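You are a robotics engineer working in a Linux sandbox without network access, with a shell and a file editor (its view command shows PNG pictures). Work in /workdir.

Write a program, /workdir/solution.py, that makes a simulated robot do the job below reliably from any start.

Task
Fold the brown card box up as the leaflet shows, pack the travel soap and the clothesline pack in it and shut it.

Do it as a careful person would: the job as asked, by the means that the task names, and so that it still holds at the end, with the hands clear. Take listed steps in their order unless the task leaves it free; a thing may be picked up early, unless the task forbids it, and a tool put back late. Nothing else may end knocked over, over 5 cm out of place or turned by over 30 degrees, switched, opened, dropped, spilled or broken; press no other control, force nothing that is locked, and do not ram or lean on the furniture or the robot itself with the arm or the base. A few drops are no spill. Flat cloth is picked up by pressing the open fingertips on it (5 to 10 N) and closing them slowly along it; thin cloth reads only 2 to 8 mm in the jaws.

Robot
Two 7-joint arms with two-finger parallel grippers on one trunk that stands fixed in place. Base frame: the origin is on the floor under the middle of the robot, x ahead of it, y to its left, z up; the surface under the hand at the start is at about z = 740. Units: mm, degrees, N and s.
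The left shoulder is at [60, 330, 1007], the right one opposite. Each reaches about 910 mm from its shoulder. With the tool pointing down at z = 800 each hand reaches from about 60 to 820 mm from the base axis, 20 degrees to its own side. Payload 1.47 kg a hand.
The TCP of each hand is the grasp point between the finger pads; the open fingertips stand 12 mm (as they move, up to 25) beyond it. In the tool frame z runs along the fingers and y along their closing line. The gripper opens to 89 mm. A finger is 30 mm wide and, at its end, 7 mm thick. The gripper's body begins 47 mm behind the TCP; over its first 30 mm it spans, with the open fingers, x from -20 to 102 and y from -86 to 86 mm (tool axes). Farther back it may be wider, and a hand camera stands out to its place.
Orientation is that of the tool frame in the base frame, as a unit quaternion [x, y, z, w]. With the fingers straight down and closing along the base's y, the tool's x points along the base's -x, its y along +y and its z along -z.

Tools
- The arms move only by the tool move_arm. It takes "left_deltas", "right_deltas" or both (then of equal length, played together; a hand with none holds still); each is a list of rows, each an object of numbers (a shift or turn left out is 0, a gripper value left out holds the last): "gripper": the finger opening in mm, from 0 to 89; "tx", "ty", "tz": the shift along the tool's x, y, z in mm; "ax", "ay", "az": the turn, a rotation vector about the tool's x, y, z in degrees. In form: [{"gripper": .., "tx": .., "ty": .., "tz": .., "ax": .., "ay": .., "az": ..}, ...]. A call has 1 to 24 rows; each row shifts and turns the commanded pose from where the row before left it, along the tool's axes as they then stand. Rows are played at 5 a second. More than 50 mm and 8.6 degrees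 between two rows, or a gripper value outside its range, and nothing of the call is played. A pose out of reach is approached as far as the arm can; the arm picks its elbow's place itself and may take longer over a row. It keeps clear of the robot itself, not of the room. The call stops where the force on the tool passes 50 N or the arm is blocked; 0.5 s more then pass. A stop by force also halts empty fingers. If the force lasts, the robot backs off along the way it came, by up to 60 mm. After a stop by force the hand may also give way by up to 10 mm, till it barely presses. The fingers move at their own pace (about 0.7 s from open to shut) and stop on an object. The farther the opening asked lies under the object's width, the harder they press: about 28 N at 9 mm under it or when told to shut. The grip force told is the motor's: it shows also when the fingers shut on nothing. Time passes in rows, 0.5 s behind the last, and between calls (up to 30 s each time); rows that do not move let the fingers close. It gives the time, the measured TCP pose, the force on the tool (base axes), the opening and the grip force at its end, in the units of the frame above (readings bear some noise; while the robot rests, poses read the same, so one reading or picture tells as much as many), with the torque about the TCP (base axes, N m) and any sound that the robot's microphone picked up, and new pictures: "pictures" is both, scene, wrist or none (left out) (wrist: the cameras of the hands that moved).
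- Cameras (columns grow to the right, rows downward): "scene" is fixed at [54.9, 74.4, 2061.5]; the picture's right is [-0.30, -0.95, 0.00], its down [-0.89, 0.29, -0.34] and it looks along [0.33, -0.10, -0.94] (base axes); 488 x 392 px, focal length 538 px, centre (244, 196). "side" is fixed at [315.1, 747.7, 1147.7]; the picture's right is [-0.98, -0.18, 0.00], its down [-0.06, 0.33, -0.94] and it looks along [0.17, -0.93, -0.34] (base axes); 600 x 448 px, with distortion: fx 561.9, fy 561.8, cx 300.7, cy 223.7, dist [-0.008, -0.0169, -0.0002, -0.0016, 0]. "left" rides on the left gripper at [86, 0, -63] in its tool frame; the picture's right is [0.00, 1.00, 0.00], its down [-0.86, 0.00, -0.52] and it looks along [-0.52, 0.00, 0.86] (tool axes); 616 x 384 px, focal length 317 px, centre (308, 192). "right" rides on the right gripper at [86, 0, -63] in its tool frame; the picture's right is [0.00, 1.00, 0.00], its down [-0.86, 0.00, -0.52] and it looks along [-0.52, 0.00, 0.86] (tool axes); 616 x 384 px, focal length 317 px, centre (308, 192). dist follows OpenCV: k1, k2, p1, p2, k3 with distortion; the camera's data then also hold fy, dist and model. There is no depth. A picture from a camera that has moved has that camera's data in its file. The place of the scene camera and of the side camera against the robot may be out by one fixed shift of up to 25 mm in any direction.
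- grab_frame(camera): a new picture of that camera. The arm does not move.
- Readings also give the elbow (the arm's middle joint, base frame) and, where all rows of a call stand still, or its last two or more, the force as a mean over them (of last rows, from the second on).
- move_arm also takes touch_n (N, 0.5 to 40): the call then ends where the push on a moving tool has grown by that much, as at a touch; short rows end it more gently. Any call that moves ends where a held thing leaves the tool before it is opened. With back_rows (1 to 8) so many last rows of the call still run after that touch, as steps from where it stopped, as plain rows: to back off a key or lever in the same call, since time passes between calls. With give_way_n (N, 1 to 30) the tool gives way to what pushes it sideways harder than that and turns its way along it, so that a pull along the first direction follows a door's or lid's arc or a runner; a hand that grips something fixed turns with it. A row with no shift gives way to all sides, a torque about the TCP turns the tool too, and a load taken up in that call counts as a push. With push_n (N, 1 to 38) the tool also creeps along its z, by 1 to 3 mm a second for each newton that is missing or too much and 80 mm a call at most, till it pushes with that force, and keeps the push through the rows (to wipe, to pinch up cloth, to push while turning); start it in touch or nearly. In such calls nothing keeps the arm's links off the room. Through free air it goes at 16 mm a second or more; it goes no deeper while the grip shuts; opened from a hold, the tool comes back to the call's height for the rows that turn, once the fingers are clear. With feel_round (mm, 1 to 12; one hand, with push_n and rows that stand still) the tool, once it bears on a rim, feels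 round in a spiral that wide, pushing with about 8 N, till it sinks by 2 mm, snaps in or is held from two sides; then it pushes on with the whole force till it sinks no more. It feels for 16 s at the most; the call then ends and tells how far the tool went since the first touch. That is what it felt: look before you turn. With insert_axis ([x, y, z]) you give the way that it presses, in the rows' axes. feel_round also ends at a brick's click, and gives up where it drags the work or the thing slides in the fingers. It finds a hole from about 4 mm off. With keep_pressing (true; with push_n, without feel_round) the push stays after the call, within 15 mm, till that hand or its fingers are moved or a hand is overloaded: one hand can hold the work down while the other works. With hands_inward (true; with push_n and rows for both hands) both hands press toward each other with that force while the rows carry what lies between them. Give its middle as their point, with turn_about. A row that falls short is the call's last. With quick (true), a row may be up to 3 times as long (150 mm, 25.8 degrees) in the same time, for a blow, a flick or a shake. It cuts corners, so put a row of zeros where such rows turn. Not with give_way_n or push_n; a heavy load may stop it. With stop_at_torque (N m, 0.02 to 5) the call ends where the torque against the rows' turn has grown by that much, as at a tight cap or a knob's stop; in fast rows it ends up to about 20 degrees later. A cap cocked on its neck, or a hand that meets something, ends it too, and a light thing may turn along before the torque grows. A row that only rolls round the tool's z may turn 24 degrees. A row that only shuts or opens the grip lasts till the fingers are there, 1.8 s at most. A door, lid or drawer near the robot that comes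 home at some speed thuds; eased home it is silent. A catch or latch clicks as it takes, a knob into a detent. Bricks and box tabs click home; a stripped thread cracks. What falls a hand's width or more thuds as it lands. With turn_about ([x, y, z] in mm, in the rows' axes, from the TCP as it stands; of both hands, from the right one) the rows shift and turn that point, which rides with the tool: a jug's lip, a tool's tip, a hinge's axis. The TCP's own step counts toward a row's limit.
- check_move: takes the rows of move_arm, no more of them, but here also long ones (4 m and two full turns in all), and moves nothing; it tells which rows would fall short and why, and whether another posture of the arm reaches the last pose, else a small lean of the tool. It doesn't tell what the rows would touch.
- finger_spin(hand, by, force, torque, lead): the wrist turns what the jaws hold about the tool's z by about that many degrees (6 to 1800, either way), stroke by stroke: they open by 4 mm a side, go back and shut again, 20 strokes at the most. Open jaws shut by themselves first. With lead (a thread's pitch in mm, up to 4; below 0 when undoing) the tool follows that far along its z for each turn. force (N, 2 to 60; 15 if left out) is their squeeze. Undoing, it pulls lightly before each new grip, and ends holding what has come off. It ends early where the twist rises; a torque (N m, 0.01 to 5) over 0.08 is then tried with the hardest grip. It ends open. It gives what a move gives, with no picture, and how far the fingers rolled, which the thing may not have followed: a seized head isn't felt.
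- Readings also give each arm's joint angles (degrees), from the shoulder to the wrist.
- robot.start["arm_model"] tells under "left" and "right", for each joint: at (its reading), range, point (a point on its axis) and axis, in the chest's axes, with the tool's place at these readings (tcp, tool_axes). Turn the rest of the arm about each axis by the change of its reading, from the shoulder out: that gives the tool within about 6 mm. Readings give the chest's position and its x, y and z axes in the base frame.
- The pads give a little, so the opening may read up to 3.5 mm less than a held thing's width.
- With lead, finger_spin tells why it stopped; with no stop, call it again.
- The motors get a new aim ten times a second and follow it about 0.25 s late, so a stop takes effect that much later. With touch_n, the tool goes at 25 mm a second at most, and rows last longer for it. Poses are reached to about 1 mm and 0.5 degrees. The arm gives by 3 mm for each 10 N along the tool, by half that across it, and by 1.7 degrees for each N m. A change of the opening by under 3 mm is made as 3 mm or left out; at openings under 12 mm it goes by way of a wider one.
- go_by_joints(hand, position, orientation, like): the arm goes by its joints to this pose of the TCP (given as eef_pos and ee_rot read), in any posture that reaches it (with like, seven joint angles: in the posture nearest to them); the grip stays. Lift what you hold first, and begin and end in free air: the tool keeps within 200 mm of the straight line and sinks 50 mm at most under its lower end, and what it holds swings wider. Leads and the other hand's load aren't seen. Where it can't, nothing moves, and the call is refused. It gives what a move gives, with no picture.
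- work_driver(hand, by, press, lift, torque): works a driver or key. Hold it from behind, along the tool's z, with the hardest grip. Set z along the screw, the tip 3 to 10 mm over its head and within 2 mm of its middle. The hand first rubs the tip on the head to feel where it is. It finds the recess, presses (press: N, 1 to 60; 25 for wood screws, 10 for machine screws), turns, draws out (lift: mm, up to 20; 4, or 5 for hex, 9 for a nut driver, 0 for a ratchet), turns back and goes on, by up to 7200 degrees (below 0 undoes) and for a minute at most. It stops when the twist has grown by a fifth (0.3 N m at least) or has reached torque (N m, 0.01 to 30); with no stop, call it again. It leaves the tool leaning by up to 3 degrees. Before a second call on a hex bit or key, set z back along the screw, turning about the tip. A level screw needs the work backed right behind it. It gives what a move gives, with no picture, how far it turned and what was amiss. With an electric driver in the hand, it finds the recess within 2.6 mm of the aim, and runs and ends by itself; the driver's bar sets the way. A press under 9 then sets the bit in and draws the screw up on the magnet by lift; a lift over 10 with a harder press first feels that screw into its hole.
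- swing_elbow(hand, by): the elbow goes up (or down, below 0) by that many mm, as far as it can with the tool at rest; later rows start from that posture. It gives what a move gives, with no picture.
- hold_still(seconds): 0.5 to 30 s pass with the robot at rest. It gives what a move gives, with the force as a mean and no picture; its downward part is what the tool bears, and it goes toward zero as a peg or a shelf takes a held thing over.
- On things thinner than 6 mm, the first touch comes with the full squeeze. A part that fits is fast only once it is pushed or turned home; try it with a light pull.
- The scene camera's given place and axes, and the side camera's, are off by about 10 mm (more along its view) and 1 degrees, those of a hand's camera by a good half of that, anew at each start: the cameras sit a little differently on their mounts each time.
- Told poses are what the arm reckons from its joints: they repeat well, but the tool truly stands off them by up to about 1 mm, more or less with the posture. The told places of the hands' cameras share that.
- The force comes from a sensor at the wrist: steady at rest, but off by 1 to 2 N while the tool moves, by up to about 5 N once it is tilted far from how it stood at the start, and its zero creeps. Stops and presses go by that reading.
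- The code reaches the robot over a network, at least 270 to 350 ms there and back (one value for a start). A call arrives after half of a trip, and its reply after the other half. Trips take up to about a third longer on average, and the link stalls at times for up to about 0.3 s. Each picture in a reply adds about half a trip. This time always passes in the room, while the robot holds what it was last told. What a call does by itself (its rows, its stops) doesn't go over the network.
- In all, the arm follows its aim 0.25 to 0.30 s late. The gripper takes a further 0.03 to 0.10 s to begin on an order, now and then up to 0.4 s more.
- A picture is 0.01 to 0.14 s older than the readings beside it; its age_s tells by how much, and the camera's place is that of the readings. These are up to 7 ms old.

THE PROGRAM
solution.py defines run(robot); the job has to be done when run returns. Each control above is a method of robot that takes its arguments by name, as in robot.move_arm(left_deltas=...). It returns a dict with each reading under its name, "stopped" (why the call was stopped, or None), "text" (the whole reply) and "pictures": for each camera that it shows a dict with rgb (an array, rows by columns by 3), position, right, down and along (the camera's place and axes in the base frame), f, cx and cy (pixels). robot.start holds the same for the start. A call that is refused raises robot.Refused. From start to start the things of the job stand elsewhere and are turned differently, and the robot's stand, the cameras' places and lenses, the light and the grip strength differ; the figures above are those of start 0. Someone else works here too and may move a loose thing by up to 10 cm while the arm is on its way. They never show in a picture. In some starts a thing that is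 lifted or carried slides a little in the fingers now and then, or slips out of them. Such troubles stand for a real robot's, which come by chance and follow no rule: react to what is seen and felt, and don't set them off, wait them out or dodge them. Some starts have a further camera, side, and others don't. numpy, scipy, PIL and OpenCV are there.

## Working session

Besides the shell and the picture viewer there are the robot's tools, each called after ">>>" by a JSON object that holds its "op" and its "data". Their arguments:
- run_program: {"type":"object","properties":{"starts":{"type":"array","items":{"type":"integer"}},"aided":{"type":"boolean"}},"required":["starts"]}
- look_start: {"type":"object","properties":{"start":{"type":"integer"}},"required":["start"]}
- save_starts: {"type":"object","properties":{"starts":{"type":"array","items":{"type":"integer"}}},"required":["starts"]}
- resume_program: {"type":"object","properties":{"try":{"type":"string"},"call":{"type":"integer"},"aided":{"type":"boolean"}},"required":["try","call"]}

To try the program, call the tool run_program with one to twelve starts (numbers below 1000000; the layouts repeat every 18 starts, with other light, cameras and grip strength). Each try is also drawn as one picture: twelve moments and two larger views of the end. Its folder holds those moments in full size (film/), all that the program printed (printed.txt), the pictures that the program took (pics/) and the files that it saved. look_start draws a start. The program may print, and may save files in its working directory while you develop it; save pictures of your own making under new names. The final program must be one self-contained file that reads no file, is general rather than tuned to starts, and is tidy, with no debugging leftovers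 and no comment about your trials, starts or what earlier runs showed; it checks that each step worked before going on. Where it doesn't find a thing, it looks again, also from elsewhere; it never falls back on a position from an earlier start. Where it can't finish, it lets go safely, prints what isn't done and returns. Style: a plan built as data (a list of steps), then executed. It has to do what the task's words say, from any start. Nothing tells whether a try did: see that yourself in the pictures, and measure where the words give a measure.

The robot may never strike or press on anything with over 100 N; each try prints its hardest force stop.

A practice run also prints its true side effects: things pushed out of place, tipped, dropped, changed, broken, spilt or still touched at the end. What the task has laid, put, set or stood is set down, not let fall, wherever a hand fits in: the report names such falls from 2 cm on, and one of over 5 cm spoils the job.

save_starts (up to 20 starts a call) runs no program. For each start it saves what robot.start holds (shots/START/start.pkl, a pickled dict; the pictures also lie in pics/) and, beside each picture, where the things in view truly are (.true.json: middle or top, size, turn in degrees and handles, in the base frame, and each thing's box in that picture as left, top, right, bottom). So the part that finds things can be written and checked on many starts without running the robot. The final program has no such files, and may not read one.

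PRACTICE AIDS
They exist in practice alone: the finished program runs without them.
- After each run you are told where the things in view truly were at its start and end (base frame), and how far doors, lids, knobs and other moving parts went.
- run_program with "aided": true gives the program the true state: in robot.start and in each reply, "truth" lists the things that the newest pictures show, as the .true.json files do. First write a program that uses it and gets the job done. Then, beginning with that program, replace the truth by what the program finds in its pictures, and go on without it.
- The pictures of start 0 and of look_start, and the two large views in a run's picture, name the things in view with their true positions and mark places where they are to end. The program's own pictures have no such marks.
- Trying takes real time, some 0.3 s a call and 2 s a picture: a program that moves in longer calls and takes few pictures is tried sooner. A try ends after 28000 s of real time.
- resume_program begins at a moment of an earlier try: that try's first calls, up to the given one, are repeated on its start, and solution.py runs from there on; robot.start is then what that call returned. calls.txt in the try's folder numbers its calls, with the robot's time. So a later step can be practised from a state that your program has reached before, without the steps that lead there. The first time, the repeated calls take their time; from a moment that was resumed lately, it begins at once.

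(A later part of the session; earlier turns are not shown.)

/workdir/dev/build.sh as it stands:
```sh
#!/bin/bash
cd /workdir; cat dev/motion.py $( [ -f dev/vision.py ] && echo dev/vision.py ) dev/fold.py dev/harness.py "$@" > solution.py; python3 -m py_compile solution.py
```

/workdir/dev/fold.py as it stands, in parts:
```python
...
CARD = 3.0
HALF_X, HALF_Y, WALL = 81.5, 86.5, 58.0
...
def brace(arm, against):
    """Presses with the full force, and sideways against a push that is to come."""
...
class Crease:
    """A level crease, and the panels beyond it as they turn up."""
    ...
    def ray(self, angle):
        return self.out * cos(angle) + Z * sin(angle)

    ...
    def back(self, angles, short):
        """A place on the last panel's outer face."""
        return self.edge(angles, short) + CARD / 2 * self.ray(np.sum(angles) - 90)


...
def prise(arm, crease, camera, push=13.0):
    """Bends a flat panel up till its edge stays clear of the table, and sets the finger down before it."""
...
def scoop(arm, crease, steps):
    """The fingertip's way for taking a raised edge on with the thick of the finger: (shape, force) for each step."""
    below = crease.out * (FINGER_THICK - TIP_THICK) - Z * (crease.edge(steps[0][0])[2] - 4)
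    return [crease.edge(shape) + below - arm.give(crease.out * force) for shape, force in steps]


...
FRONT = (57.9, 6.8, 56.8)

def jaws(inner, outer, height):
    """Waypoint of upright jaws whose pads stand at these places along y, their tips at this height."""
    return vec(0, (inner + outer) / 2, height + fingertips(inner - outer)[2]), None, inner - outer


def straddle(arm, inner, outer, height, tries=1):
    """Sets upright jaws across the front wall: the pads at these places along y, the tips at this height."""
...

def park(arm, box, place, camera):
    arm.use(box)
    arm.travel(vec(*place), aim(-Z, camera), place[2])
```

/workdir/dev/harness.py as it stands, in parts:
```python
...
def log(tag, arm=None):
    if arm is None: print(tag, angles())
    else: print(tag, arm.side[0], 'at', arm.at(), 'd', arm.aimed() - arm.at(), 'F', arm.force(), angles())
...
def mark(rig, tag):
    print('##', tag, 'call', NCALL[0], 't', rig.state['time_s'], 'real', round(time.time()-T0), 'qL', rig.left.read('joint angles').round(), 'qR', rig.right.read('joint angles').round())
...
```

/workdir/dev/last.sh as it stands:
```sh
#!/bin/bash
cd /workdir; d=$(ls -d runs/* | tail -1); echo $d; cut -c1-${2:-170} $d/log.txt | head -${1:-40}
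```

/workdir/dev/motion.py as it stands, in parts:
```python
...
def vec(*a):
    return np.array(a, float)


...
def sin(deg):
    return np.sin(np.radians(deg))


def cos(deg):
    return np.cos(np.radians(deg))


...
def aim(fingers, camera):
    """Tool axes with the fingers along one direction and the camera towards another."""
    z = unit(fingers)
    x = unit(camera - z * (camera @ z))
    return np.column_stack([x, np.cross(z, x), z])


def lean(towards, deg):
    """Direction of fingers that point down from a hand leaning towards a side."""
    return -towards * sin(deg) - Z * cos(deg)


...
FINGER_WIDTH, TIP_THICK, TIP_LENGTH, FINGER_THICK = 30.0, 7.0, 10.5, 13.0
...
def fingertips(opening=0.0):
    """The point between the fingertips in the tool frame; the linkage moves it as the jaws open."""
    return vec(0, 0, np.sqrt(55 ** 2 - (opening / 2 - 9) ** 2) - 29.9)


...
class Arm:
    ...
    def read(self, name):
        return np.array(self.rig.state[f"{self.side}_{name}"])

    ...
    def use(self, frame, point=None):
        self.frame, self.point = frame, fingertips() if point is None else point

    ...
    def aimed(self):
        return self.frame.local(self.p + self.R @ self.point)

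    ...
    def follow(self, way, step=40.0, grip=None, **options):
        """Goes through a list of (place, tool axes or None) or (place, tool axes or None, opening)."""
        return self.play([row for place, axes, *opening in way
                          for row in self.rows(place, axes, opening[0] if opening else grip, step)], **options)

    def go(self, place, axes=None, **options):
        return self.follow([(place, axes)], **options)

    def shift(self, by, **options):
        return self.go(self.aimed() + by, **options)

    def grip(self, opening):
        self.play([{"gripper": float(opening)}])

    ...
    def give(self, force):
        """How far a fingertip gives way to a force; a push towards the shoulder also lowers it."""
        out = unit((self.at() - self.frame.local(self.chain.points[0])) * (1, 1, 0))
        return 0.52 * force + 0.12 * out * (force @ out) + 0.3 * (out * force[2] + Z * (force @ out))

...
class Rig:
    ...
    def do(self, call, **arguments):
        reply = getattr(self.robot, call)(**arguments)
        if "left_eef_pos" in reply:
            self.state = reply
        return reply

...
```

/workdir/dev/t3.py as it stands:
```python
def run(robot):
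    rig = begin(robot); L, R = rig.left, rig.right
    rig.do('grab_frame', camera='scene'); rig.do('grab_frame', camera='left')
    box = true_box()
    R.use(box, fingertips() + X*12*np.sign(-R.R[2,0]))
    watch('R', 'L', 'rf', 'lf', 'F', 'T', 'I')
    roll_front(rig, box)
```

>>> {"op": "resume_program", "data": {"try": "022_start16", "call": 105, "aided": true}}

```text
start 16: the program crashed; ended at 318 s after 31 calls; force stops 1, the hardest at 56 N; side effects: kit box is still touched; kit box inner is still touched; picture: runs/024_start16/film.png
truly, at the start (base frame, mm): brown card box middle [521.0, -115.0, 741.0], turned 157.0 degrees; travel soap middle [462.0, 189.0, 753.0], turned -91.0 degrees; brown card box inside top [520.0, -117.0, 743.0], turned 157.0 degrees; clothesline pack middle [552.0, 189.0, 753.0], turned -91.0 degrees; brown card box right side middle [419.0, -71.0, 741.0], turned to -0.0 degrees (shut 90.0, open 0.0); brown card box right back ear middle [375.0, -175.0, 741.0], turned to 0.0 degrees (shut 90.0, open 0.0); brown card box back wall middle [475.0, -222.0, 741.0], turned to -0.0 degrees (shut 90.0, open 0.0); blue goods tray middle [507.0, 189.0, 746.0], turned -91.0 degrees; brown card box right front ear middle [464.0, 32.0, 741.0], turned to -0.0 degrees (shut 90.0, open 0.0); brown card box front wall middle [567.0, -9.0, 741.0], turned to -0.0 degrees (shut 90.0, open 0.0); brown card box left side middle [622.0, -159.0, 741.0], turned to -0.0 degrees (shut 90.0, open 0.0); brown card box right lid wing middle [338.0, -286.0, 741.0], turned to 0.0 degrees (shut 90.0, open 0.0); brown card box left back ear middle [577.0, -263.0, 741.0], turned to 0.0 degrees (shut 90.0, open 0.0); brown card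 box lid middle [431.0, -323.0, 741.0], turned to 0.0 degrees (shut 90.0, open 0.0); brown card box inner wall middle [593.0, 50.0, 741.0], turned to -0.0 degrees (shut 90.0, open 0.0); brown card box wall top middle [580.0, 21.0, 741.0], turned to -0.0 degrees (shut 90.0, open 0.0)
truly, at the end (base frame, mm): brown card box middle [509.0, -148.0, 741.0], turned 176.0 degrees; travel soap middle [462.0, 189.0, 753.0], turned -91.0 degrees; brown card box inside top [508.0, -150.0, 743.0], turned 176.0 degrees; clothesline pack middle [552.0, 189.0, 753.0], turned -91.0 degrees; brown card box inner wall middle [515.0, -67.0, 801.0], turned to 104.9 degrees (shut 90.0, open 0.0); brown card box wall top middle [517.0, -39.0, 798.0], turned to 9.8 degrees (shut 90.0, open 0.0); brown card box front wall middle [516.0, -51.0, 768.0], turned to 67.2 degrees (shut 90.0, open 0.0); brown card box right back ear middle [449.0, -229.0, 772.0], turned to 86.1 degrees (shut 90.0, open 0.0); brown card box left back ear middle [555.0, -238.0, 772.0], turned to 84.3 degrees (shut 90.0, open 0.0); brown card box left front ear middle [568.0, -68.0, 772.0], turned to 87.2 degrees (shut 90.0, open 0.0); brown card box right front ear middle [462.0, -60.0, 772.0], turned to 87.2 degrees (shut 90.0, open 0.0); brown card box back wall middle [500.0, -264.0, 741.0], turned to 0.0 degrees (shut 90.0, open 0.0); brown card box right side middle [426.0, -142.0, 771.0], turned to 87.5 degrees (shut 90.0, open 0.0); brown card box left side middle [591.0, -155.0, 771.0], turned to 87.5 degrees (shut 90.0, open 0.0); brown card box lid middle [491.0, -374.0, 741.0], turned to -0.0 degrees (shut 90.0, open 0.0); brown card box right lid wing middle [391.0, -370.0, 742.0], turned to 0.0 degrees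 (shut 90.0, open 0.0)
truly, parts that move: brown card box right side turns from 90 (shut) to 0 (open) degrees: -0 at the start, -0 to 87.8 on the way, 87.5 at the end; brown card box right back ear turns from 90 (shut) to 0 (open) degrees: 0 at the start, 0 to 86.1 on the way, 86.1 at the end; brown card box back wall turns from 90 (shut) to 0 (open) degrees: -0 at the start, -0 to -0 on the way, 0 at the end; brown card box right front ear turns from 90 (shut) to 0 (open) degrees: -0 at the start, -0 to 87.5 on the way, 87.2 at the end; brown card box front wall turns from 90 (shut) to 0 (open) degrees: -0 at the start, -0 to 70.2 on the way, 67.2 at the end; brown card box left side turns from 90 (shut) to 0 (open) degrees: -0 at the start, -0 to 87.8 on the way, 87.5 at the end; brown card box right lid wing turns from 90 (shut) to 0 (open) degrees: 0 at the start, 0 to 0.1 on the way, 0 at the end; brown card box left back ear turns from 90 (shut) to 0 (open) degrees: 0 at the start, 0 to 84.3 on the way, 84.3 at the end
Traceback (most recent call last):
  File "solution.py", line 595, in run
    roll_front(rig, box)
    ~~~~~~~~~~^^^^^^^^^^
  File "solution.py", line 526, in roll_front
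    straddle(arm, y, -88 - gap, z, 2 if reach < 20 else 0)
    ~~~~~~~~^^^^^^^^^^^^^^^^^^^^^^^^^^^^^^^^^^^^^^^^^^^^^^
  File "solution.py", line 501, in straddle
    return arm.settle(place, tries, within=1.2)
           ~~~~~~~~~~^^^^^^^^^^^^^^^^^^^^^^^^^^
  File "solution.py", line 235, in settle
    self.shift(miss * min(1, 10 / np.linalg.norm(miss)), step=4)
    ~~~~~~~~~~^^^^^^^^^^^^^^^^^^^^^^^^^^^^^^^^^^^^^^^^^^^^^^^^^^
  File "solution.py", line 214, in shift
    return self.go(self.aimed() + by, **options)
           ~~~~~~~^^^^^^^^^^^^^^^^^^^^^^^^^^^^^^
  File "solution.py", line 211, in go
    return self.follow([(place, axes)], **options)
           ~~~~~~~~~~~^^^^^^^^^^^^^^^^^^^^^^^^^^^^
  File "solution.py", line 207, in follow
    return self.play([row for place, axes, *opening in way
           ~~~~~~~~~^^^^^^^^^^^^^^^^^^^^^^^^^^^^^^^^^^^^^^
  File "solution.py", line 202, in play
    raise Failed(f"the {self.side} arm fell short: {reply['stopped'] or 'out of reach'}")
<run_path>.Failed: the left arm fell short: stopped in row 2 (left hand): the force on the tool passed its limit at 56 N (the readings are from after the stop); the commanded pose is now the measured one
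```

```bash
cd /workdir; dev/last.sh 60 185 | tail -n +8
```

```text
arc 59 r=60.5 N=9.8 T=1.3 l at [   0.9 -173.    52. ] d [ 3.9  5.  -3.5] F [-2.3 -6.2  7.7] R=88 L=88 rf=87 lf=85 F=-0 T=11 I=54 box 508,-148,176
## front prised call 18 t 296.0 real 64 qL [ 55.  32. -29. 114.  22.  40.   9.] qR [  6.  18.   9. 134.  38.  26.  75.]
rest 25.9945595344989 l at [  -0.8 -225.5    3.5] d [0.8 1.5 0.5] F [0.4 0.  0.5] R=88 L=88 rf=87 lf=85 F=0 T=-0 I=23 box 508,-148,176
rise l at [ -0.7 -71.3  84.9] d [ 0.7 -0.1  0.1] F [ 0.7 -1.   3.2] R=88 L=87 rf=87 lf=87 F=69 T=12 I=67 box 508,-148,176
## front up call 20 t 303.6 real 81 qL [ 64.  36. -28.  91.  19.  58.  26.] qR [  6.  18.   9. 134.  38.  26.  75.]
opened l at [ -0.9 -94.3 110.2] d [ 0.9 -0.1 -0.6] F [ 1.4 -0.1  3.3] R=87 L=86 rf=88 lf=87 F=70 T=12 I=67 box 508,-148,176
roll 20 32 y=-81.9 z=75.0 w=21.6 g=0.0 l at [  0.5 -93.   99. ] d [ 1.4  0.4 -0.2] F [-1.5 -1.3  3.2] R=87 L=86 rf=87 lf=86 F=62 T=12 I=88 box 508,-148,176
roll 45 30 y=-77.5 z=68.8 w=26.5 g=0.0 l at [  0.2 -90.7  93.9] d [-0.  -0.   0.2] F [ 1.5 -0.5  2.5] R=87 L=86 rf=87 lf=86 F=65 T=11 I=95 box 508,-148,176
roll 70 30 y=-68.0 z=61.1 w=34.9 g=3.0 l at [ -1.1 -85.5  88.2] d [ 3.3  1.4 -8.6] F [ 3.5 -5.  16. ] R=87 L=86 rf=87 lf=87 F=70 T=10 I=101 box 508,-148,176
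   >> stops so far: 1, the hardest at 56 N
   >> stopped in row 2 (left hand): the force on the tool passed its limit at 56 N (the readings are from after the stop); the commanded pose is now the measured one
```

```bash
cd /workdir; python3 - <<'EOF'
f=open('dev/fold.py').read()
a=f.index('def jaws('); b=f.index('def park(')
f=f[:a]+'''def straddle(arm, shape, reach, tilt, gap, push):
    """Waypoint of jaws that lean outwards across the front wall.

    One fingertip bears on the inner wall, so far beyond its crease; the other stands off the front wall by the gap."""
    crease, axes = Crease((0, -HALF_Y), -Y, FRONT), aim(lean(-Y, tilt), -X)
    across, slope = Y * cos(tilt) + Z * sin(tilt), sum(shape)
    pad = crease.back(shape, FRONT[2] - reach) - across * np.interp(slope - tilt, [170, 190], [TIP_THICK, 0])
    opening = max((pad[1] + HALF_Y + CARD / 2 + gap) / cos(tilt), 0) * (shape[0] >= 90)
    middle = pad - across * opening / 2 - arm.give(crease.ray(slope - 90) * push)
    return middle - axes @ fingertips(opening), axes, opening


def roll_front(rig, box):
    arm, camera = rig.left, -X
    crease = Crease((0, -HALF_Y), -Y, FRONT)
    brace(rig.right, -Y * 5)
    arm.use(box)
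    rest = prise(arm, Crease((0, -HALF_Y - FRONT[0]), -Y, sum(FRONT[1:])), camera, 10)
    mark(rig, 'front prised'); log(f'rest {rest}', arm)
    way = scoop(arm, crease, [((0, 0, rest), 2), ((4, 10, 32), 4), ((14, 13, 38), 4), ((35, 13, 40), 3)])
    way += [crease.back((55, 12, 40), 18) - Y * 3, crease.back((78, 10, 38), 15)]
    arm.follow([(place, None) for place in way], step=8)
    log('rise', arm)
    arm.follow([(way[-2], None), (way[-2] - Y * 60, None)], step=12)
    log('released', arm)
    arm.use(box, np.zeros(3))
    arm.go(*straddle(arm, (25, 5, 25), -2, 30, 0, 0)[:2], step=12)
    mark(rig, 'front up')
    for shape, reach, tilt, gap, push in (((45, 5, 25), -2, 30, 0, 2), ((65, 8, 27), 1, 30, 0, 3), ((80, 10, 28), 5, 30, 0, 3), ((90, 12, 30), 7, 30, 4, 4),
                                          ((90, 35, 34), 9, 30, 4, 7), ((90, 60, 34), 11, 30, 4, 7), ((90, 80, 34), 13, 25, 3, 6), ((90, 92, 36), 16, 15, 3, 6),
                                          ((90, 90, 48), 28, 5, 2, 3), ((90, 90, 62), 38, 0, 1, 3), ((90, 90, 76), 40, 0, 0, 2), ((90, 90, 88), 40, 0, 0, 0)):
        for _ in range(3):
            try:
                arm.follow([straddle(arm, shape, reach, tilt, gap, push)], step=6)
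                break
            except Slipped:
                pass
        log(f'roll {shape} w={arm.read("width")} g={arm.read("grasp_force")}', arm)
    mark(rig, 'rolled')
    arm.grip(6)
    log(f'pinch w={arm.read("width")} g={arm.read("grasp_force")}', arm)
    arm.grip(30)
    log(f'open', arm)
    arm.shift(Z * 100)
    log(f'up', arm)


'''+f[b:]
open('dev/fold.py','w').write(f)
EOF
dev/build.sh dev/t3.py
```

```text
(no output)
```

>>> {"op": "resume_program", "data": {"try": "022_start16", "call": 105, "aided": true}}

```text
start 16: the program crashed; ended at 340 s after 36 calls; force stops 0; side effects: kit box is still touched; kit box inner is still touched; picture: runs/025_start16/film.png
truly, at the start (base frame, mm): brown card box middle [521.0, -115.0, 741.0], turned 157.0 degrees; travel soap middle [462.0, 189.0, 753.0], turned -91.0 degrees; brown card box inside top [520.0, -117.0, 743.0], turned 157.0 degrees; clothesline pack middle [552.0, 189.0, 753.0], turned -91.0 degrees; brown card box right side middle [419.0, -71.0, 741.0], turned to -0.0 degrees (shut 90.0, open 0.0); brown card box right back ear middle [375.0, -175.0, 741.0], turned to 0.0 degrees (shut 90.0, open 0.0); brown card box back wall middle [475.0, -222.0, 741.0], turned to -0.0 degrees (shut 90.0, open 0.0); blue goods tray middle [507.0, 189.0, 746.0], turned -91.0 degrees; brown card box right front ear middle [464.0, 32.0, 741.0], turned to -0.0 degrees (shut 90.0, open 0.0); brown card box front wall middle [567.0, -9.0, 741.0], turned to -0.0 degrees (shut 90.0, open 0.0); brown card box left side middle [622.0, -159.0, 741.0], turned to -0.0 degrees (shut 90.0, open 0.0); brown card box right lid wing middle [338.0, -286.0, 741.0], turned to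 0.0 degrees (shut 90.0, open 0.0); brown card box left back ear middle [577.0, -263.0, 741.0], turned to 0.0 degrees (shut 90.0, open 0.0); brown card box lid middle [431.0, -323.0, 741.0], turned to 0.0 degrees (shut 90.0, open 0.0); brown card box inner wall middle [593.0, 50.0, 741.0], turned to -0.0 degrees (shut 90.0, open 0.0); brown card box wall top middle [580.0, 21.0, 741.0], turned to -0.0 degrees (shut 90.0, open 0.0)
truly, at the end (base frame, mm): brown card box middle [508.0, -147.0, 741.0], turned 176.0 degrees; travel soap middle [462.0, 189.0, 753.0], turned -91.0 degrees; brown card box inside top [508.0, -149.0, 743.0], turned 176.0 degrees; clothesline pack middle [552.0, 189.0, 753.0], turned -91.0 degrees; brown card box inner wall middle [514.0, -72.0, 822.0], turned to 22.7 degrees (shut 90.0, open 0.0); brown card box wall top middle [516.0, -49.0, 801.0], turned to 41.2 degrees (shut 90.0, open 0.0); brown card box right back ear middle [448.0, -228.0, 772.0], turned to 86.1 degrees (shut 90.0, open 0.0); brown card box left back ear middle [556.0, -237.0, 772.0], turned to 84.3 degrees (shut 90.0, open 0.0); brown card box front wall middle [515.0, -54.0, 770.0], turned to 76.4 degrees (shut 90.0, open 0.0); brown card box back wall middle [499.0, -263.0, 741.0], turned to 0.0 degrees (shut 90.0, open 0.0); brown card box right side middle [425.0, -141.0, 771.0], turned to 86.8 degrees (shut 90.0, open 0.0); brown card box left side middle [591.0, -154.0, 771.0], turned to 86.0 degrees (shut 90.0, open 0.0); brown card box right front ear middle [461.0, -59.0, 772.0], turned to 88.1 degrees (shut 90.0, open 0.0); brown card box left front ear middle [569.0, -67.0, 772.0], turned to 87.9 degrees (shut 90.0, open 0.0); brown card box lid middle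 [491.0, -373.0, 741.0], turned to -0.0 degrees (shut 90.0, open 0.0); brown card box right lid wing middle [391.0, -369.0, 742.0], turned to 0.0 degrees (shut 90.0, open 0.0)
truly, parts that move: brown card box right side turns from 90 (shut) to 0 (open) degrees: -0 at the start, -0 to 87.8 on the way, 86.8 at the end; brown card box right back ear turns from 90 (shut) to 0 (open) degrees: 0 at the start, 0 to 86.1 on the way, 86.1 at the end; brown card box back wall turns from 90 (shut) to 0 (open) degrees: -0 at the start, -0 to -0 on the way, 0 at the end; brown card box right front ear turns from 90 (shut) to 0 (open) degrees: -0 at the start, -0 to 94.8 on the way, 88.1 at the end; brown card box front wall turns from 90 (shut) to 0 (open) degrees: -0 at the start, -0 to 90.6 on the way, 76.4 at the end; brown card box left side turns from 90 (shut) to 0 (open) degrees: -0 at the start, -0 to 87.8 on the way, 86 at the end; brown card box right lid wing turns from 90 (shut) to 0 (open) degrees: 0 at the start, 0 to 0.1 on the way, 0 at the end; brown card box left back ear turns from 90 (shut) to 0 (open) degrees: 0 at the start, 0 to 84.3 on the way, 84.3 at the end
Traceback (most recent call last):
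  File "solution.py", line 595, in run
    roll_front(rig, box)
    ~~~~~~~~~~^^^^^^^^^^
  File "solution.py", line 533, in roll_front
    arm.shift(Z * 100)
    ~~~~~~~~~^^^^^^^^^
  File "solution.py", line 214, in shift
    return self.go(self.aimed() + by, **options)
           ~~~~~~~^^^^^^^^^^^^^^^^^^^^^^^^^^^^^^
  File "solution.py", line 211, in go
    return self.follow([(place, axes)], **options)
           ~~~~~~~~~~~^^^^^^^^^^^^^^^^^^^^^^^^^^^^
  File "solution.py", line 207, in follow
    return self.play([row for place, axes, *opening in way
           ~~~~~~~~~^^^^^^^^^^^^^^^^^^^^^^^^^^^^^^^^^^^^^^
  File "solution.py", line 200, in play
    raise Slipped(f"the {self.side} hand lost its hold")
<run_path>.Slipped: the left hand lost its hold
```

```bash
cd /workdir; dev/last.sh 60 185 | tail -n +3
```

```text
arc 0 r=63.6 N=8.6 T=-4.2 l at [   0.5 -206.     0.1] d [ 0.8  7.4 -0.4] F [ 1.  -8.6  4.2] R=88 L=88 rf=87 lf=85 F=0 T=-0 I=0 box 508,-147,176
arc 5 r=63.1 N=9.1 T=0.3 l at [   0.3 -205.2    6.1] d [0.6 8.1 1.8] F [ 0.1 -9.1  0.6] R=88 L=88 rf=87 lf=85 F=1 T=2 I=2 box 508,-147,176
arc 12 r=63.1 N=8.6 T=0.6 l at [   0.5 -204.    13.4] d [0.9 8.5 2.3] F [ 0.6 -8.6  1.2] R=88 L=88 rf=87 lf=85 F=2 T=5 I=5 box 508,-147,176
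arc 22 r=63.3 N=9.2 T=1.7 l at [   0.5 -200.9   24.2] d [1.8 8.8 1. ] F [-1.6 -9.1  1.9] R=88 L=88 rf=87 lf=85 F=2 T=10 I=10 box 508,-147,176
arc 36 r=62.2 N=9.9 T=2.4 l at [   0.7 -192.6   36.8] d [1.2 7.4 0.4] F [ 0.3 -9.4  3.9] R=88 L=88 rf=87 lf=85 F=-0 T=19 I=20 box 508,-147,176
arc 55 r=61.1 N=3.8 T=3.0 l at [   0.9 -177.1   50.4] d [ 2.1  4.5 -1.1] F [-0.7 -4.7  1.4] R=88 L=88 rf=87 lf=85 F=2 T=20 I=40 box 508,-147,176
## front prised call 17 t 294.9 real 60 qL [ 55.  32. -29. 114.  23.  40.   8.] qR [  6.  18.   9. 134.  38.  26.  75.]
rest 23.830391703113122 l at [  -0.  -225.3    3.6] d [0.  1.3 0.4] F [0.4 0.5 0.5] R=88 L=88 rf=87 lf=85 F=0 T=6 I=17 box 508,-147,176
rise l at [ -0.1 -75.2  98.1] d [ 0.1 -0.2  1.5] F [ 0.2 -1.2  0.9] R=87 L=87 rf=89 lf=89 F=81 T=14 I=29 box 508,-147,176
released l at [  -0.1 -175.5   92.5] d [0.1 0.  0.2] F [0.5 0.1 0.6] R=87 L=87 rf=87 lf=86 F=38 T=8 I=19 box 508,-147,176
## front up call 21 t 307.1 real 87 qL [ 40.  28. -14. 115.  60.  39. -24.] qR [  6.  18.   9. 134.  38.  25.  75.]
roll (45, 5, 25) w=0.0 g=17.9 l at [  -1.5 -151.1   63.8] d [ 1.2  1.2 -0.3] F [ 1.4 -3.1  4.2] R=87 L=87 rf=87 lf=86 F=48 T=10 I=21 box 508,-147,176
roll (65, 8, 27) w=0.0 g=17.7 l at [  -0.4 -130.1   78.3] d [ 0.4 -0.8  1.2] F [ 1.2 -1.2  1.1] R=87 L=86 rf=87 lf=87 F=67 T=9 I=20 box 508,-147,176
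roll (80, 10, 28) w=0.0 g=17.3 l at [  -0.2 -112.5   87.1] d [ 0.4 -0.   0.6] F [ 0.8 -1.7  1.2] R=87 L=86 rf=89 lf=88 F=81 T=9 I=20 box 508,-147,176
roll (90, 12, 30) w=6.0 g=0.0 l at [  -0.3 -100.6   88.5] d [ 0.8 -0.4 -0.5] F [ 1.9 -2.3  3.2] R=87 L=86 rf=90 lf=90 F=90 T=9 I=20 box 508,-147,176
roll (90, 35, 34) w=14.0 g=0.0 l at [ -0.4 -99.1  83.9] d [ 1.8  0.4 -2.3] F [ 1.2 -3.3  6.3] R=87 L=86 rf=90 lf=90 F=90 T=12 I=20 box 508,-147,176
roll (90, 60, 34) w=21.1 g=1.6 l at [ -1.  -97.1  79.9] d [ 2.8 -0.7 -6.6] F [ 3.4 -3.2 12. ] R=87 L=86 rf=90 lf=90 F=90 T=17 I=27 box 508,-147,176
roll (90, 80, 34) w=25.6 g=0.4 l at [  0.  -93.6  72.7] d [ 1.4 -0.2 -2.9] F [ 1.9 -2.6  6.2] R=87 L=86 rf=90 lf=90 F=90 T=13 I=24 box 508,-147,176
roll (90, 92, 36) w=29.3 g=0.0 l at [ -0.3 -88.9  70.4] d [ 1.7  1.  -2.2] F [ 2.1 -2.9  7.2] R=87 L=86 rf=95 lf=94 F=91 T=21 I=33 box 508,-147,176
roll (90, 90, 48) w=35.1 g=3.5 l at [ -1.2 -78.   64.9] d [ 1.8 -0.7 -3.4] F [ 0.2 -1.9  5.6] R=87 L=86 rf=92 lf=92 F=90 T=38 I=38 box 508,-147,176
roll (90, 90, 62) w=34.9 g=7.3 l at [ -1.7 -76.9  57.2] d [ 2.2  0.4 -7. ] F [ 3.6 -5.7 13.3] R=87 L=86 rf=93 lf=93 F=90 T=51 I=39 box 508,-147,176
roll (90, 90, 76) w=35.6 g=8.2 l at [ -2.3 -77.7  53. ] d [ 2.5 -1.7 -7.6] F [ 2.1 -2.1 13.2] R=87 L=86 rf=90 lf=92 F=89 T=57 I=39 box 508,-147,176
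roll (90, 90, 88) w=35.1 g=6.9 l at [ -2.1 -78.7  52. ] d [ 2.1 -3.7 -7.5] F [ 1.8  0.3 11.4] R=87 L=86 rf=89 lf=90 F=88 T=60 I=39 box 508,-147,176
## rolled call 33 t 325.9 real 131 qL [ 63.  41. -26.  93.  22.  50.  24.] qR [  6.  18.   9. 134.  38.  25.  75.]
pinch w=35.1 g=7.2 l at [ -2.2 -79.   51.7] d [ 2.2 -3.4 -7.2] F [ 1.5  0.4 10.6] R=87 L=86 rf=89 lf=90 F=88 T=60 I=39 box 508,-147,176
open l at [ -2.4 -78.4  55.1] d [  2.4  -4.  -10.6] F [ 2.6 -1.   4.8] R=87 L=86 rf=91 lf=92 F=90 T=60 I=32 box 508,-147,176
   >> stopped in row 3 (left hand): the held thing left the tool; the commanded pose is now the measured one
```

```bash
cd /workdir; ls runs/025_start16/film runs/025_start16/pics; tail -22 runs/025_start16/calls.txt | tr '\n' ';'
```

```text
runs/025_start16/film:
00_267s.png
01_270s.png
02_270s.png
03_284s.png
04_284s.png
05_301s.png
06_301s.png
07_318s.png
08_318s.png
09_339s.png
10_339s.png
11_340s.png

runs/025_start16/pics:
136_scene.json
136_scene.png
137_left.json
137_left.png
120 291.1 s move_arm;121 292.8 s move_arm;122 294.9 s move_arm;123 300.6 s move_arm;124 302.1 s move_arm;125 304.8 s move_arm;126 307.1 s move_arm;127 308.8 s move_arm;128 310.7 s move_arm;129 312.4 s move_arm;130 313.7 s move_arm;131 315.0 s move_arm;132 316.3 s move_arm;133 318.1 s move_arm;134 319.9 s move_arm;135 321.8 s move_arm;136 323.7 s move_arm;137 324.8 s move_arm;138 325.9 s move_arm;139 331.8 s move_arm;140 338.5 s move_arm;141 339.8 s move_arm;
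```

View /workdir/runs/025_start16/film.png

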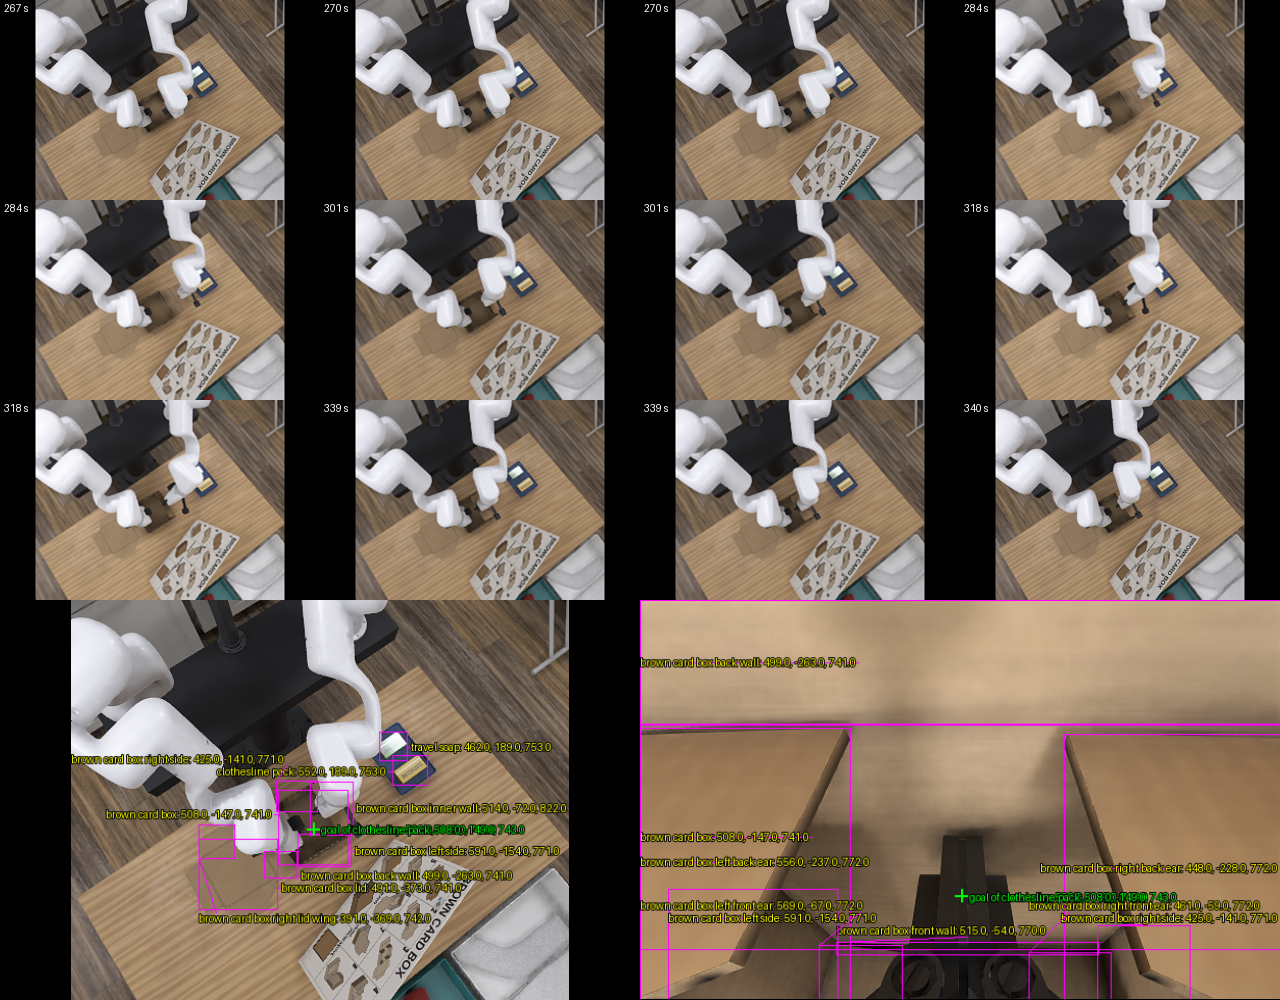

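```bash
cd /workdir; python3 - <<'EOF'
f=open('dev/fold.py').read()
a=f.index('def roll_front('); b=f.index('def park(')
f=f[:a]+'''def insist(arm, way, **options):
    """Follows waypoints one by one, also where card that the jaws brush past counts as lost."""
    for point in way:
        for _ in range(4):
            try:
                arm.follow([point], **options)
                break
            except Slipped:
                pass
        log(f'  w={arm.read("width")} g={arm.read("grasp_force")}', arm)


def roll_front(rig, box):
    arm, camera = rig.left, -X
    crease = Crease((0, -HALF_Y), -Y, FRONT)
    brace(rig.right, -Y * 5)
    arm.use(box)
    rest = prise(arm, Crease((0, -HALF_Y - FRONT[0]), -Y, sum(FRONT[1:])), camera, 9)
    mark(rig, 'front prised'); log(f'rest {rest}', arm)
    way = scoop(arm, crease, [((0, 0, rest), 2), ((4, 10, 32), 4), ((14, 13, 38), 4), ((35, 13, 40), 3)])
    way += [crease.back((55, 12, 40), 18) - Y * 3, crease.back((72, 12, 40), 16), crease.back((90, 14, 40), 14)]
    arm.follow([(place, None) for place in way], step=8)
    log('rise', arm)
    arm.use(box, np.zeros(3))
    place, axes, opening = straddle(arm, (90, 14, 40), 42, 0, 14, 0)
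    here = arm.aimed()
    arm.follow([(here + (place - here) * part, axes, opening * part) for part in np.linspace(0.25, 1, 7)])
    mark(rig, 'front up')
    insist(arm, [straddle(arm, shape, 41, 0, gap, 3) for shape, gap in (((90, 25, 45), 14), ((90, 35, 55), 14), ((90, 45, 65), 8), ((90, 50, 80), 2),
                                                                        ((90, 55, 95), 0), ((90, 65, 100), 0), ((90, 85, 90), 0))], step=6)
    mark(rig, 'rolled')
    arm.grip(6)
    log(f'pinch w={arm.read("width")} g={arm.read("grasp_force")}', arm)
    rig.do('grab_frame', camera='right')
    arm.grip(30)
    log(f'open', arm)
    insist(arm, [(arm.aimed() + Z * 100, None)], step=10)
    log(f'up', arm)


'''+f[b:]
open('dev/fold.py','w').write(f)
EOF
dev/build.sh dev/t3.py
```

```text
(no output)
```

>>> {"op": "resume_program", "data": {"try": "022_start16", "call": 105, "aided": true}}

```text
start 16: the program ran to its end; ended at 324 s after 32 calls; force stops 0; side effects: kit box is still touched; picture: runs/026_start16/film.png
truly, at the start (base frame, mm): brown card box middle [521.0, -115.0, 741.0], turned 157.0 degrees; travel soap middle [462.0, 189.0, 753.0], turned -91.0 degrees; brown card box inside top [520.0, -117.0, 743.0], turned 157.0 degrees; clothesline pack middle [552.0, 189.0, 753.0], turned -91.0 degrees; brown card box right side middle [419.0, -71.0, 741.0], turned to -0.0 degrees (shut 90.0, open 0.0); brown card box right back ear middle [375.0, -175.0, 741.0], turned to 0.0 degrees (shut 90.0, open 0.0); brown card box back wall middle [475.0, -222.0, 741.0], turned to -0.0 degrees (shut 90.0, open 0.0); blue goods tray middle [507.0, 189.0, 746.0], turned -91.0 degrees; brown card box right front ear middle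 [464.0, 32.0, 741.0], turned to -0.0 degrees (shut 90.0, open 0.0); brown card box front wall middle [567.0, -9.0, 741.0], turned to -0.0 degrees (shut 90.0, open 0.0); brown card box left side middle [622.0, -159.0, 741.0], turned to -0.0 degrees (shut 90.0, open 0.0); brown card box right lid wing middle [338.0, -286.0, 741.0], turned to 0.0 degrees (shut 90.0, open 0.0); brown card box left back ear middle [577.0, -263.0, 741.0], turned to 0.0 degrees (shut 90.0, open 0.0); brown card box lid middle [431.0, -323.0, 741.0], turned to 0.0 degrees (shut 90.0, open 0.0); brown card box inner wall middle [593.0, 50.0, 741.0], turned to -0.0 degrees (shut 90.0, open 0.0); brown card box wall top middle [580.0, 21.0, 741.0], turned to -0.0 degrees (shut 90.0, open 0.0)
truly, at the end (base frame, mm): brown card box middle [508.0, -147.0, 741.0], turned 176.0 degrees; travel soap middle [462.0, 189.0, 753.0], turned -91.0 degrees; brown card box inside top [508.0, -149.0, 743.0], turned 176.0 degrees; clothesline pack middle [552.0, 189.0, 753.0], turned -91.0 degrees; brown card box right back ear middle [448.0, -228.0, 772.0], turned to 86.1 degrees (shut 90.0, open 0.0); brown card box left back ear middle [555.0, -237.0, 772.0], turned to 84.3 degrees (shut 90.0, open 0.0); brown card box inner wall middle [516.0, -49.0, 810.0], turned to 36.5 degrees (shut 90.0, open 0.0); brown card box back wall middle [499.0, -262.0, 741.0], turned to 0.0 degrees (shut 90.0, open 0.0); brown card box right side middle [426.0, -141.0, 771.0], turned to 87.8 degrees (shut 90.0, open 0.0); brown card box left side middle [590.0, -153.0, 771.0], turned to 87.8 degrees (shut 90.0, open 0.0); brown card box wall top middle [517.0, -25.0, 790.0], turned to 55.6 degrees (shut 90.0, open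 0.0); brown card box front wall middle [516.0, -42.0, 764.0], turned to 51.0 degrees (shut 90.0, open 0.0); brown card box right front ear middle [461.0, -58.0, 772.0], turned to 86.9 degrees (shut 90.0, open 0.0); brown card box left front ear middle [568.0, -66.0, 772.0], turned to 85.7 degrees (shut 90.0, open 0.0); brown card box lid middle [491.0, -373.0, 741.0], turned to -0.0 degrees (shut 90.0, open 0.0); brown card box right lid wing middle [391.0, -368.0, 742.0], turned to 0.0 degrees (shut 90.0, open 0.0)
truly, parts that move: brown card box right side turns from 90 (shut) to 0 (open) degrees: -0 at the start, -0 to 90.1 on the way, 87.8 at the end; brown card box right back ear turns from 90 (shut) to 0 (open) degrees: 0 at the start, 0 to 86.1 on the way, 86.1 at the end; brown card box back wall turns from 90 (shut) to 0 (open) degrees: -0 at the start, -0 to -0 on the way, 0 at the end; brown card box right front ear turns from 90 (shut) to 0 (open) degrees: -0 at the start, -0 to 90.1 on the way, 86.9 at the end; brown card box front wall turns from 90 (shut) to 0 (open) degrees: -0 at the start, -0 to 90.4 on the way, 51 at the end; brown card box left side turns from 90 (shut) to 0 (open) degrees: -0 at the start, -0 to 90.1 on the way, 87.8 at the end; brown card box right lid wing turns from 90 (shut) to 0 (open) degrees: 0 at the start, 0 to 0.1 on the way, 0 at the end; brown card box left back ear turns from 90 (shut) to 0 (open) degrees: 0 at the start, 0 to 84.3 on the way, 84.3 at the end
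```

```bash
cd /workdir; dev/last.sh 60 185 | tail -n +6
```

```text
arc 23 r=63.4 N=9.5 T=1.6 l at [   0.7 -200.6   25.4] d [1.6 8.2 1.3] F [ 0.5 -9.4  2.3] R=88 L=88 rf=87 lf=85 F=2 T=11 I=10 box 508,-147,176
arc 37 r=63.6 N=8.6 T=2.7 l at [   0.6 -193.4   38.1] d [2.5 7.8 0.5] F [-0.8 -8.5  3. ] R=88 L=88 rf=87 lf=85 F=2 T=20 I=16 box 508,-147,176
arc 57 r=62.6 N=7.9 T=2.2 l at [   0.8 -176.7   52.5] d [ 2.6  4.6 -1.3] F [-0.7 -6.2  5.4] R=88 L=88 rf=87 lf=85 F=-0 T=42 I=17 box 508,-147,176
## front prised call 17 t 294.7 real 53 qL [ 56.  31. -29. 115.  23.  40.   8.] qR [  6.  18.   9. 134.  38.  25.  75.]
rest 24.698656208049908 l at [  -0.3 -224.8    4. ] d [ 0.3  0.8 -0. ] F [ 0.2 -0.1  0.2] R=88 L=88 rf=87 lf=85 F=-0 T=16 I=2 box 508,-147,176
rise l at [ -0.1 -51.3  92.3] d [0.1 0.2 0.1] F [ 1.  -0.8  1.5] R=87 L=86 rf=90 lf=90 F=89 T=40 I=10 box 508,-147,176
## front up call 20 t 305.4 real 73 qL [ 64.  35. -28.  91.  18.  58.  26.] qR [  6.  18.   9. 134.  38.  26.  75.]
  w=49.1 g=0.3 l at [ -0.3 -76.8 104.6] d [ 1.  -0.4 -2.1] F [-0.6 -0.1  3.8] R=88 L=87 rf=90 lf=92 F=90 T=50 I=14 box 508,-147,176
  w=56.4 g=0.6 l at [ -0.5 -74.4  88.3] d [ 1.2  0.3 -1.8] F [ 0.2 -0.3  3.6] R=88 L=87 rf=90 lf=93 F=90 T=69 I=16 box 508,-147,176
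  w=54.0 g=0.6 l at [ -0.4 -70.5  74. ] d [ 1.1  0.1 -1.9] F [ 0.4 -0.1  3.5] R=89 L=89 rf=90 lf=93 F=90 T=88 I=16 box 508,-147,176
  w=41.6 g=0.6 l at [ -0.6 -70.3  63.9] d [ 1.3 -0.6 -3. ] F [-0.   0.7  5.3] R=90 L=90 rf=90 lf=90 F=88 T=97 I=28 box 508,-147,176
   >> stopped in row 2 (left hand): the held thing left the tool; the commanded pose is now the measured one
  w=29.3 g=1.4 l at [ -0.1 -74.1  54.6] d [ 0.6 -1.2 -2.5] F [-1.2  1.5  4.2] R=90 L=90 rf=90 lf=90 F=89 T=97 I=49 box 508,-147,176
  w=20.9 g=3.2 l at [ -0.2 -78.   51.6] d [ 0.5 -1.9 -4.4] F [-0.   1.8  7.1] R=90 L=90 rf=90 lf=90 F=89 T=97 I=63 box 508,-147,176
  w=20.4 g=20.6 l at [ -0.1 -78.4  51.4] d [ 0.4 -4.7 -7.7] F [ 3.   2.2 12.8] R=90 L=90 rf=90 lf=90 F=89 T=95 I=67 box 508,-147,176
## rolled call 28 t 317.2 real 97 qL [ 62.  40. -25.  94.  21.  50.  24.] qR [  6.  18.   9. 134.  38.  25.  75.]
pinch w=20.4 g=20.1 l at [ -0.1 -78.4  51.4] d [ 0.4 -4.7 -7.7] F [ 2.8  2.2 12.9] R=90 L=90 rf=90 lf=90 F=89 T=94 I=67 box 508,-147,176
open l at [ -0.  -77.4  52.3] d [ 0.2 -5.7 -8.6] F [1.4 1.8 2.2] R=90 L=90 rf=90 lf=90 F=89 T=93 I=58 box 508,-147,176
  w=30.0 g=0.1 l at [  0.1 -82.9 143.2] d [ 0.2 -0.2  0.5] F [0.4 0.1 0.4] R=88 L=88 rf=87 lf=86 F=51 T=56 I=36 box 508,-147,176
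up l at [  0.1 -82.9 143.2] d [ 0.2 -0.2  0.5] F [0.4 0.1 0.4] R=88 L=88 rf=87 lf=86 F=51 T=56 I=36 box 508,-147,176
```

```bash
cd /workdir; python3 - <<'EOF'
f=open('dev/fold.py').read()
a=f.index("    insist(arm, [straddle(arm, shape, 41"); b=f.index('def park(')
f=f[:a]+'''    insist(arm, [straddle(arm, shape, reach, 0, gap, 3) for shape, reach, gap in (
        ((90, 25, 45), 41, 14), ((90, 35, 55), 41, 14), ((90, 45, 65), 42, 8), ((90, 55, 72), 45, 2), ((90, 65, 75), 49, 1), ((90, 70, 78), 51, 0))], step=6)
    mark(rig, 'rolled')
    insist(arm, [(vec(0, -HALF_Y - CARD / 2 + w / 2, z + fingertips(w)[2]), None, w) for w, z in ((30, 16), (24, 17), (18, 19), (13, 22), (9, 24), (4, 24))], step=6)
    rig.do('grab_frame', camera='right')
    insist(arm, [(arm.aimed() - Z * 5, None), (arm.aimed() - Z * 10, None)], step=3)
    arm.grip(30)
    log(f'open', arm)
    insist(arm, [(arm.aimed() + Z * 100, None)], step=10)
    log(f'up', arm)


'''+f[b:]
open('dev/fold.py','w').write(f)
EOF
dev/build.sh dev/t3.py
```

```text
(no output)
```

>>> {"op": "resume_program", "data": {"try": "022_start16", "call": 105, "aided": true}}

```text
start 16: the program ran to its end; ended at 332 s after 37 calls; force stops 0; side effects: kit box is still touched; picture: runs/027_start16/film.png
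truly, at the start (base frame, mm): brown card box middle [521.0, -115.0, 741.0], turned 157.0 degrees; travel soap middle [462.0, 189.0, 753.0], turned -91.0 degrees; brown card box inside top [520.0, -117.0, 743.0], turned 157.0 degrees; clothesline pack middle [552.0, 189.0, 753.0], turned -91.0 degrees; brown card box right side middle [419.0, -71.0, 741.0], turned to -0.0 degrees (shut 90.0, open 0.0); brown card box right back ear middle [375.0, -175.0, 741.0], turned to 0.0 degrees (shut 90.0, open 0.0); brown card box back wall middle [475.0, -222.0, 741.0], turned to -0.0 degrees (shut 90.0, open 0.0); blue goods tray middle [507.0, 189.0, 746.0], turned -91.0 degrees; brown card box right front ear middle [464.0, 32.0, 741.0], turned to -0.0 degrees (shut 90.0, open 0.0); brown card box front wall middle [567.0, -9.0, 741.0], turned to -0.0 degrees (shut 90.0, open 0.0); brown card box left side middle [622.0, -159.0, 741.0], turned to -0.0 degrees (shut 90.0, open 0.0); brown card box right lid wing middle [338.0, -286.0, 741.0], turned to 0.0 degrees (shut 90.0, open 0.0); brown card box left back ear middle [577.0, -263.0, 741.0], turned to 0.0 degrees (shut 90.0, open 0.0); brown card box lid middle [431.0, -323.0, 741.0], turned to 0.0 degrees (shut 90.0, open 0.0); brown card box inner wall middle [593.0, 50.0, 741.0], turned to -0.0 degrees (shut 90.0, open 0.0); brown card box wall top middle [580.0, 21.0, 741.0], turned to -0.0 degrees (shut 90.0, open 0.0)
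truly, at the end (base frame, mm): brown card box middle [507.0, -146.0, 741.0], turned 176.0 degrees; travel soap middle [462.0, 189.0, 753.0], turned -91.0 degrees; brown card box inside top [507.0, -147.0, 743.0], turned 176.0 degrees; clothesline pack middle [552.0, 189.0, 753.0], turned -91.0 degrees; brown card box right back ear middle [449.0, -227.0, 771.0], turned to 86.1 degrees (shut 90.0, open 0.0); brown card box left back ear middle [554.0, -235.0, 771.0], turned to 84.3 degrees (shut 90.0, open 0.0); brown card box wall top middle [513.0, -62.0, 800.0], turned to 76.3 degrees (shut 90.0, open 0.0); brown card box back wall middle [499.0, -261.0, 741.0], turned to 0.0 degrees (shut 90.0, open 0.0); brown card box right side middle [426.0, -140.0, 771.0], turned to 89.3 degrees (shut 90.0, open 0.0); brown card box left side middle [589.0, -151.0, 771.0], turned to 89.5 degrees (shut 90.0, open 0.0); brown card box inner wall middle [513.0, -66.0, 772.0], turned to 102.7 degrees (shut 90.0, open 0.0); brown card box front wall middle [513.0, -59.0, 771.0], turned to 89.7 degrees (shut 90.0, open 0.0); brown card box left front ear middle [565.0, -66.0, 771.0], turned to 89.6 degrees (shut 90.0, open 0.0); brown card box right front ear middle [461.0, -59.0, 771.0], turned to 89.6 degrees (shut 90.0, open 0.0); brown card box lid middle [492.0, -371.0, 742.0], turned to -0.0 degrees (shut 90.0, open 0.0); brown card box right lid wing middle [392.0, -368.0, 742.0], turned to 0.0 degrees (shut 90.0, open 0.0)
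truly, parts that move: brown card box right side turns from 90 (shut) to 0 (open) degrees: -0 at the start, -0 to 90 on the way, 89.3 at the end; brown card box right back ear turns from 90 (shut) to 0 (open) degrees: 0 at the start, 0 to 86.1 on the way, 86.1 at the end; brown card box back wall turns from 90 (shut) to 0 (open) degrees: -0 at the start, -0 to -0 on the way, 0 at the end; brown card box right front ear turns from 90 (shut) to 0 (open) degrees: -0 at the start, -0 to 90.1 on the way, 89.6 at the end; brown card box front wall turns from 90 (shut) to 0 (open) degrees: -0 at the start, -0 to 90.4 on the way, 89.7 at the end; brown card box left side turns from 90 (shut) to 0 (open) degrees: -0 at the start, -0 to 90.2 on the way, 89.5 at the end; brown card box right lid wing turns from 90 (shut) to 0 (open) degrees: 0 at the start, 0 to 0.1 on the way, 0 at the end; brown card box left back ear turns from 90 (shut) to 0 (open) degrees: 0 at the start, 0 to 84.3 on the way, 84.3 at the end
```

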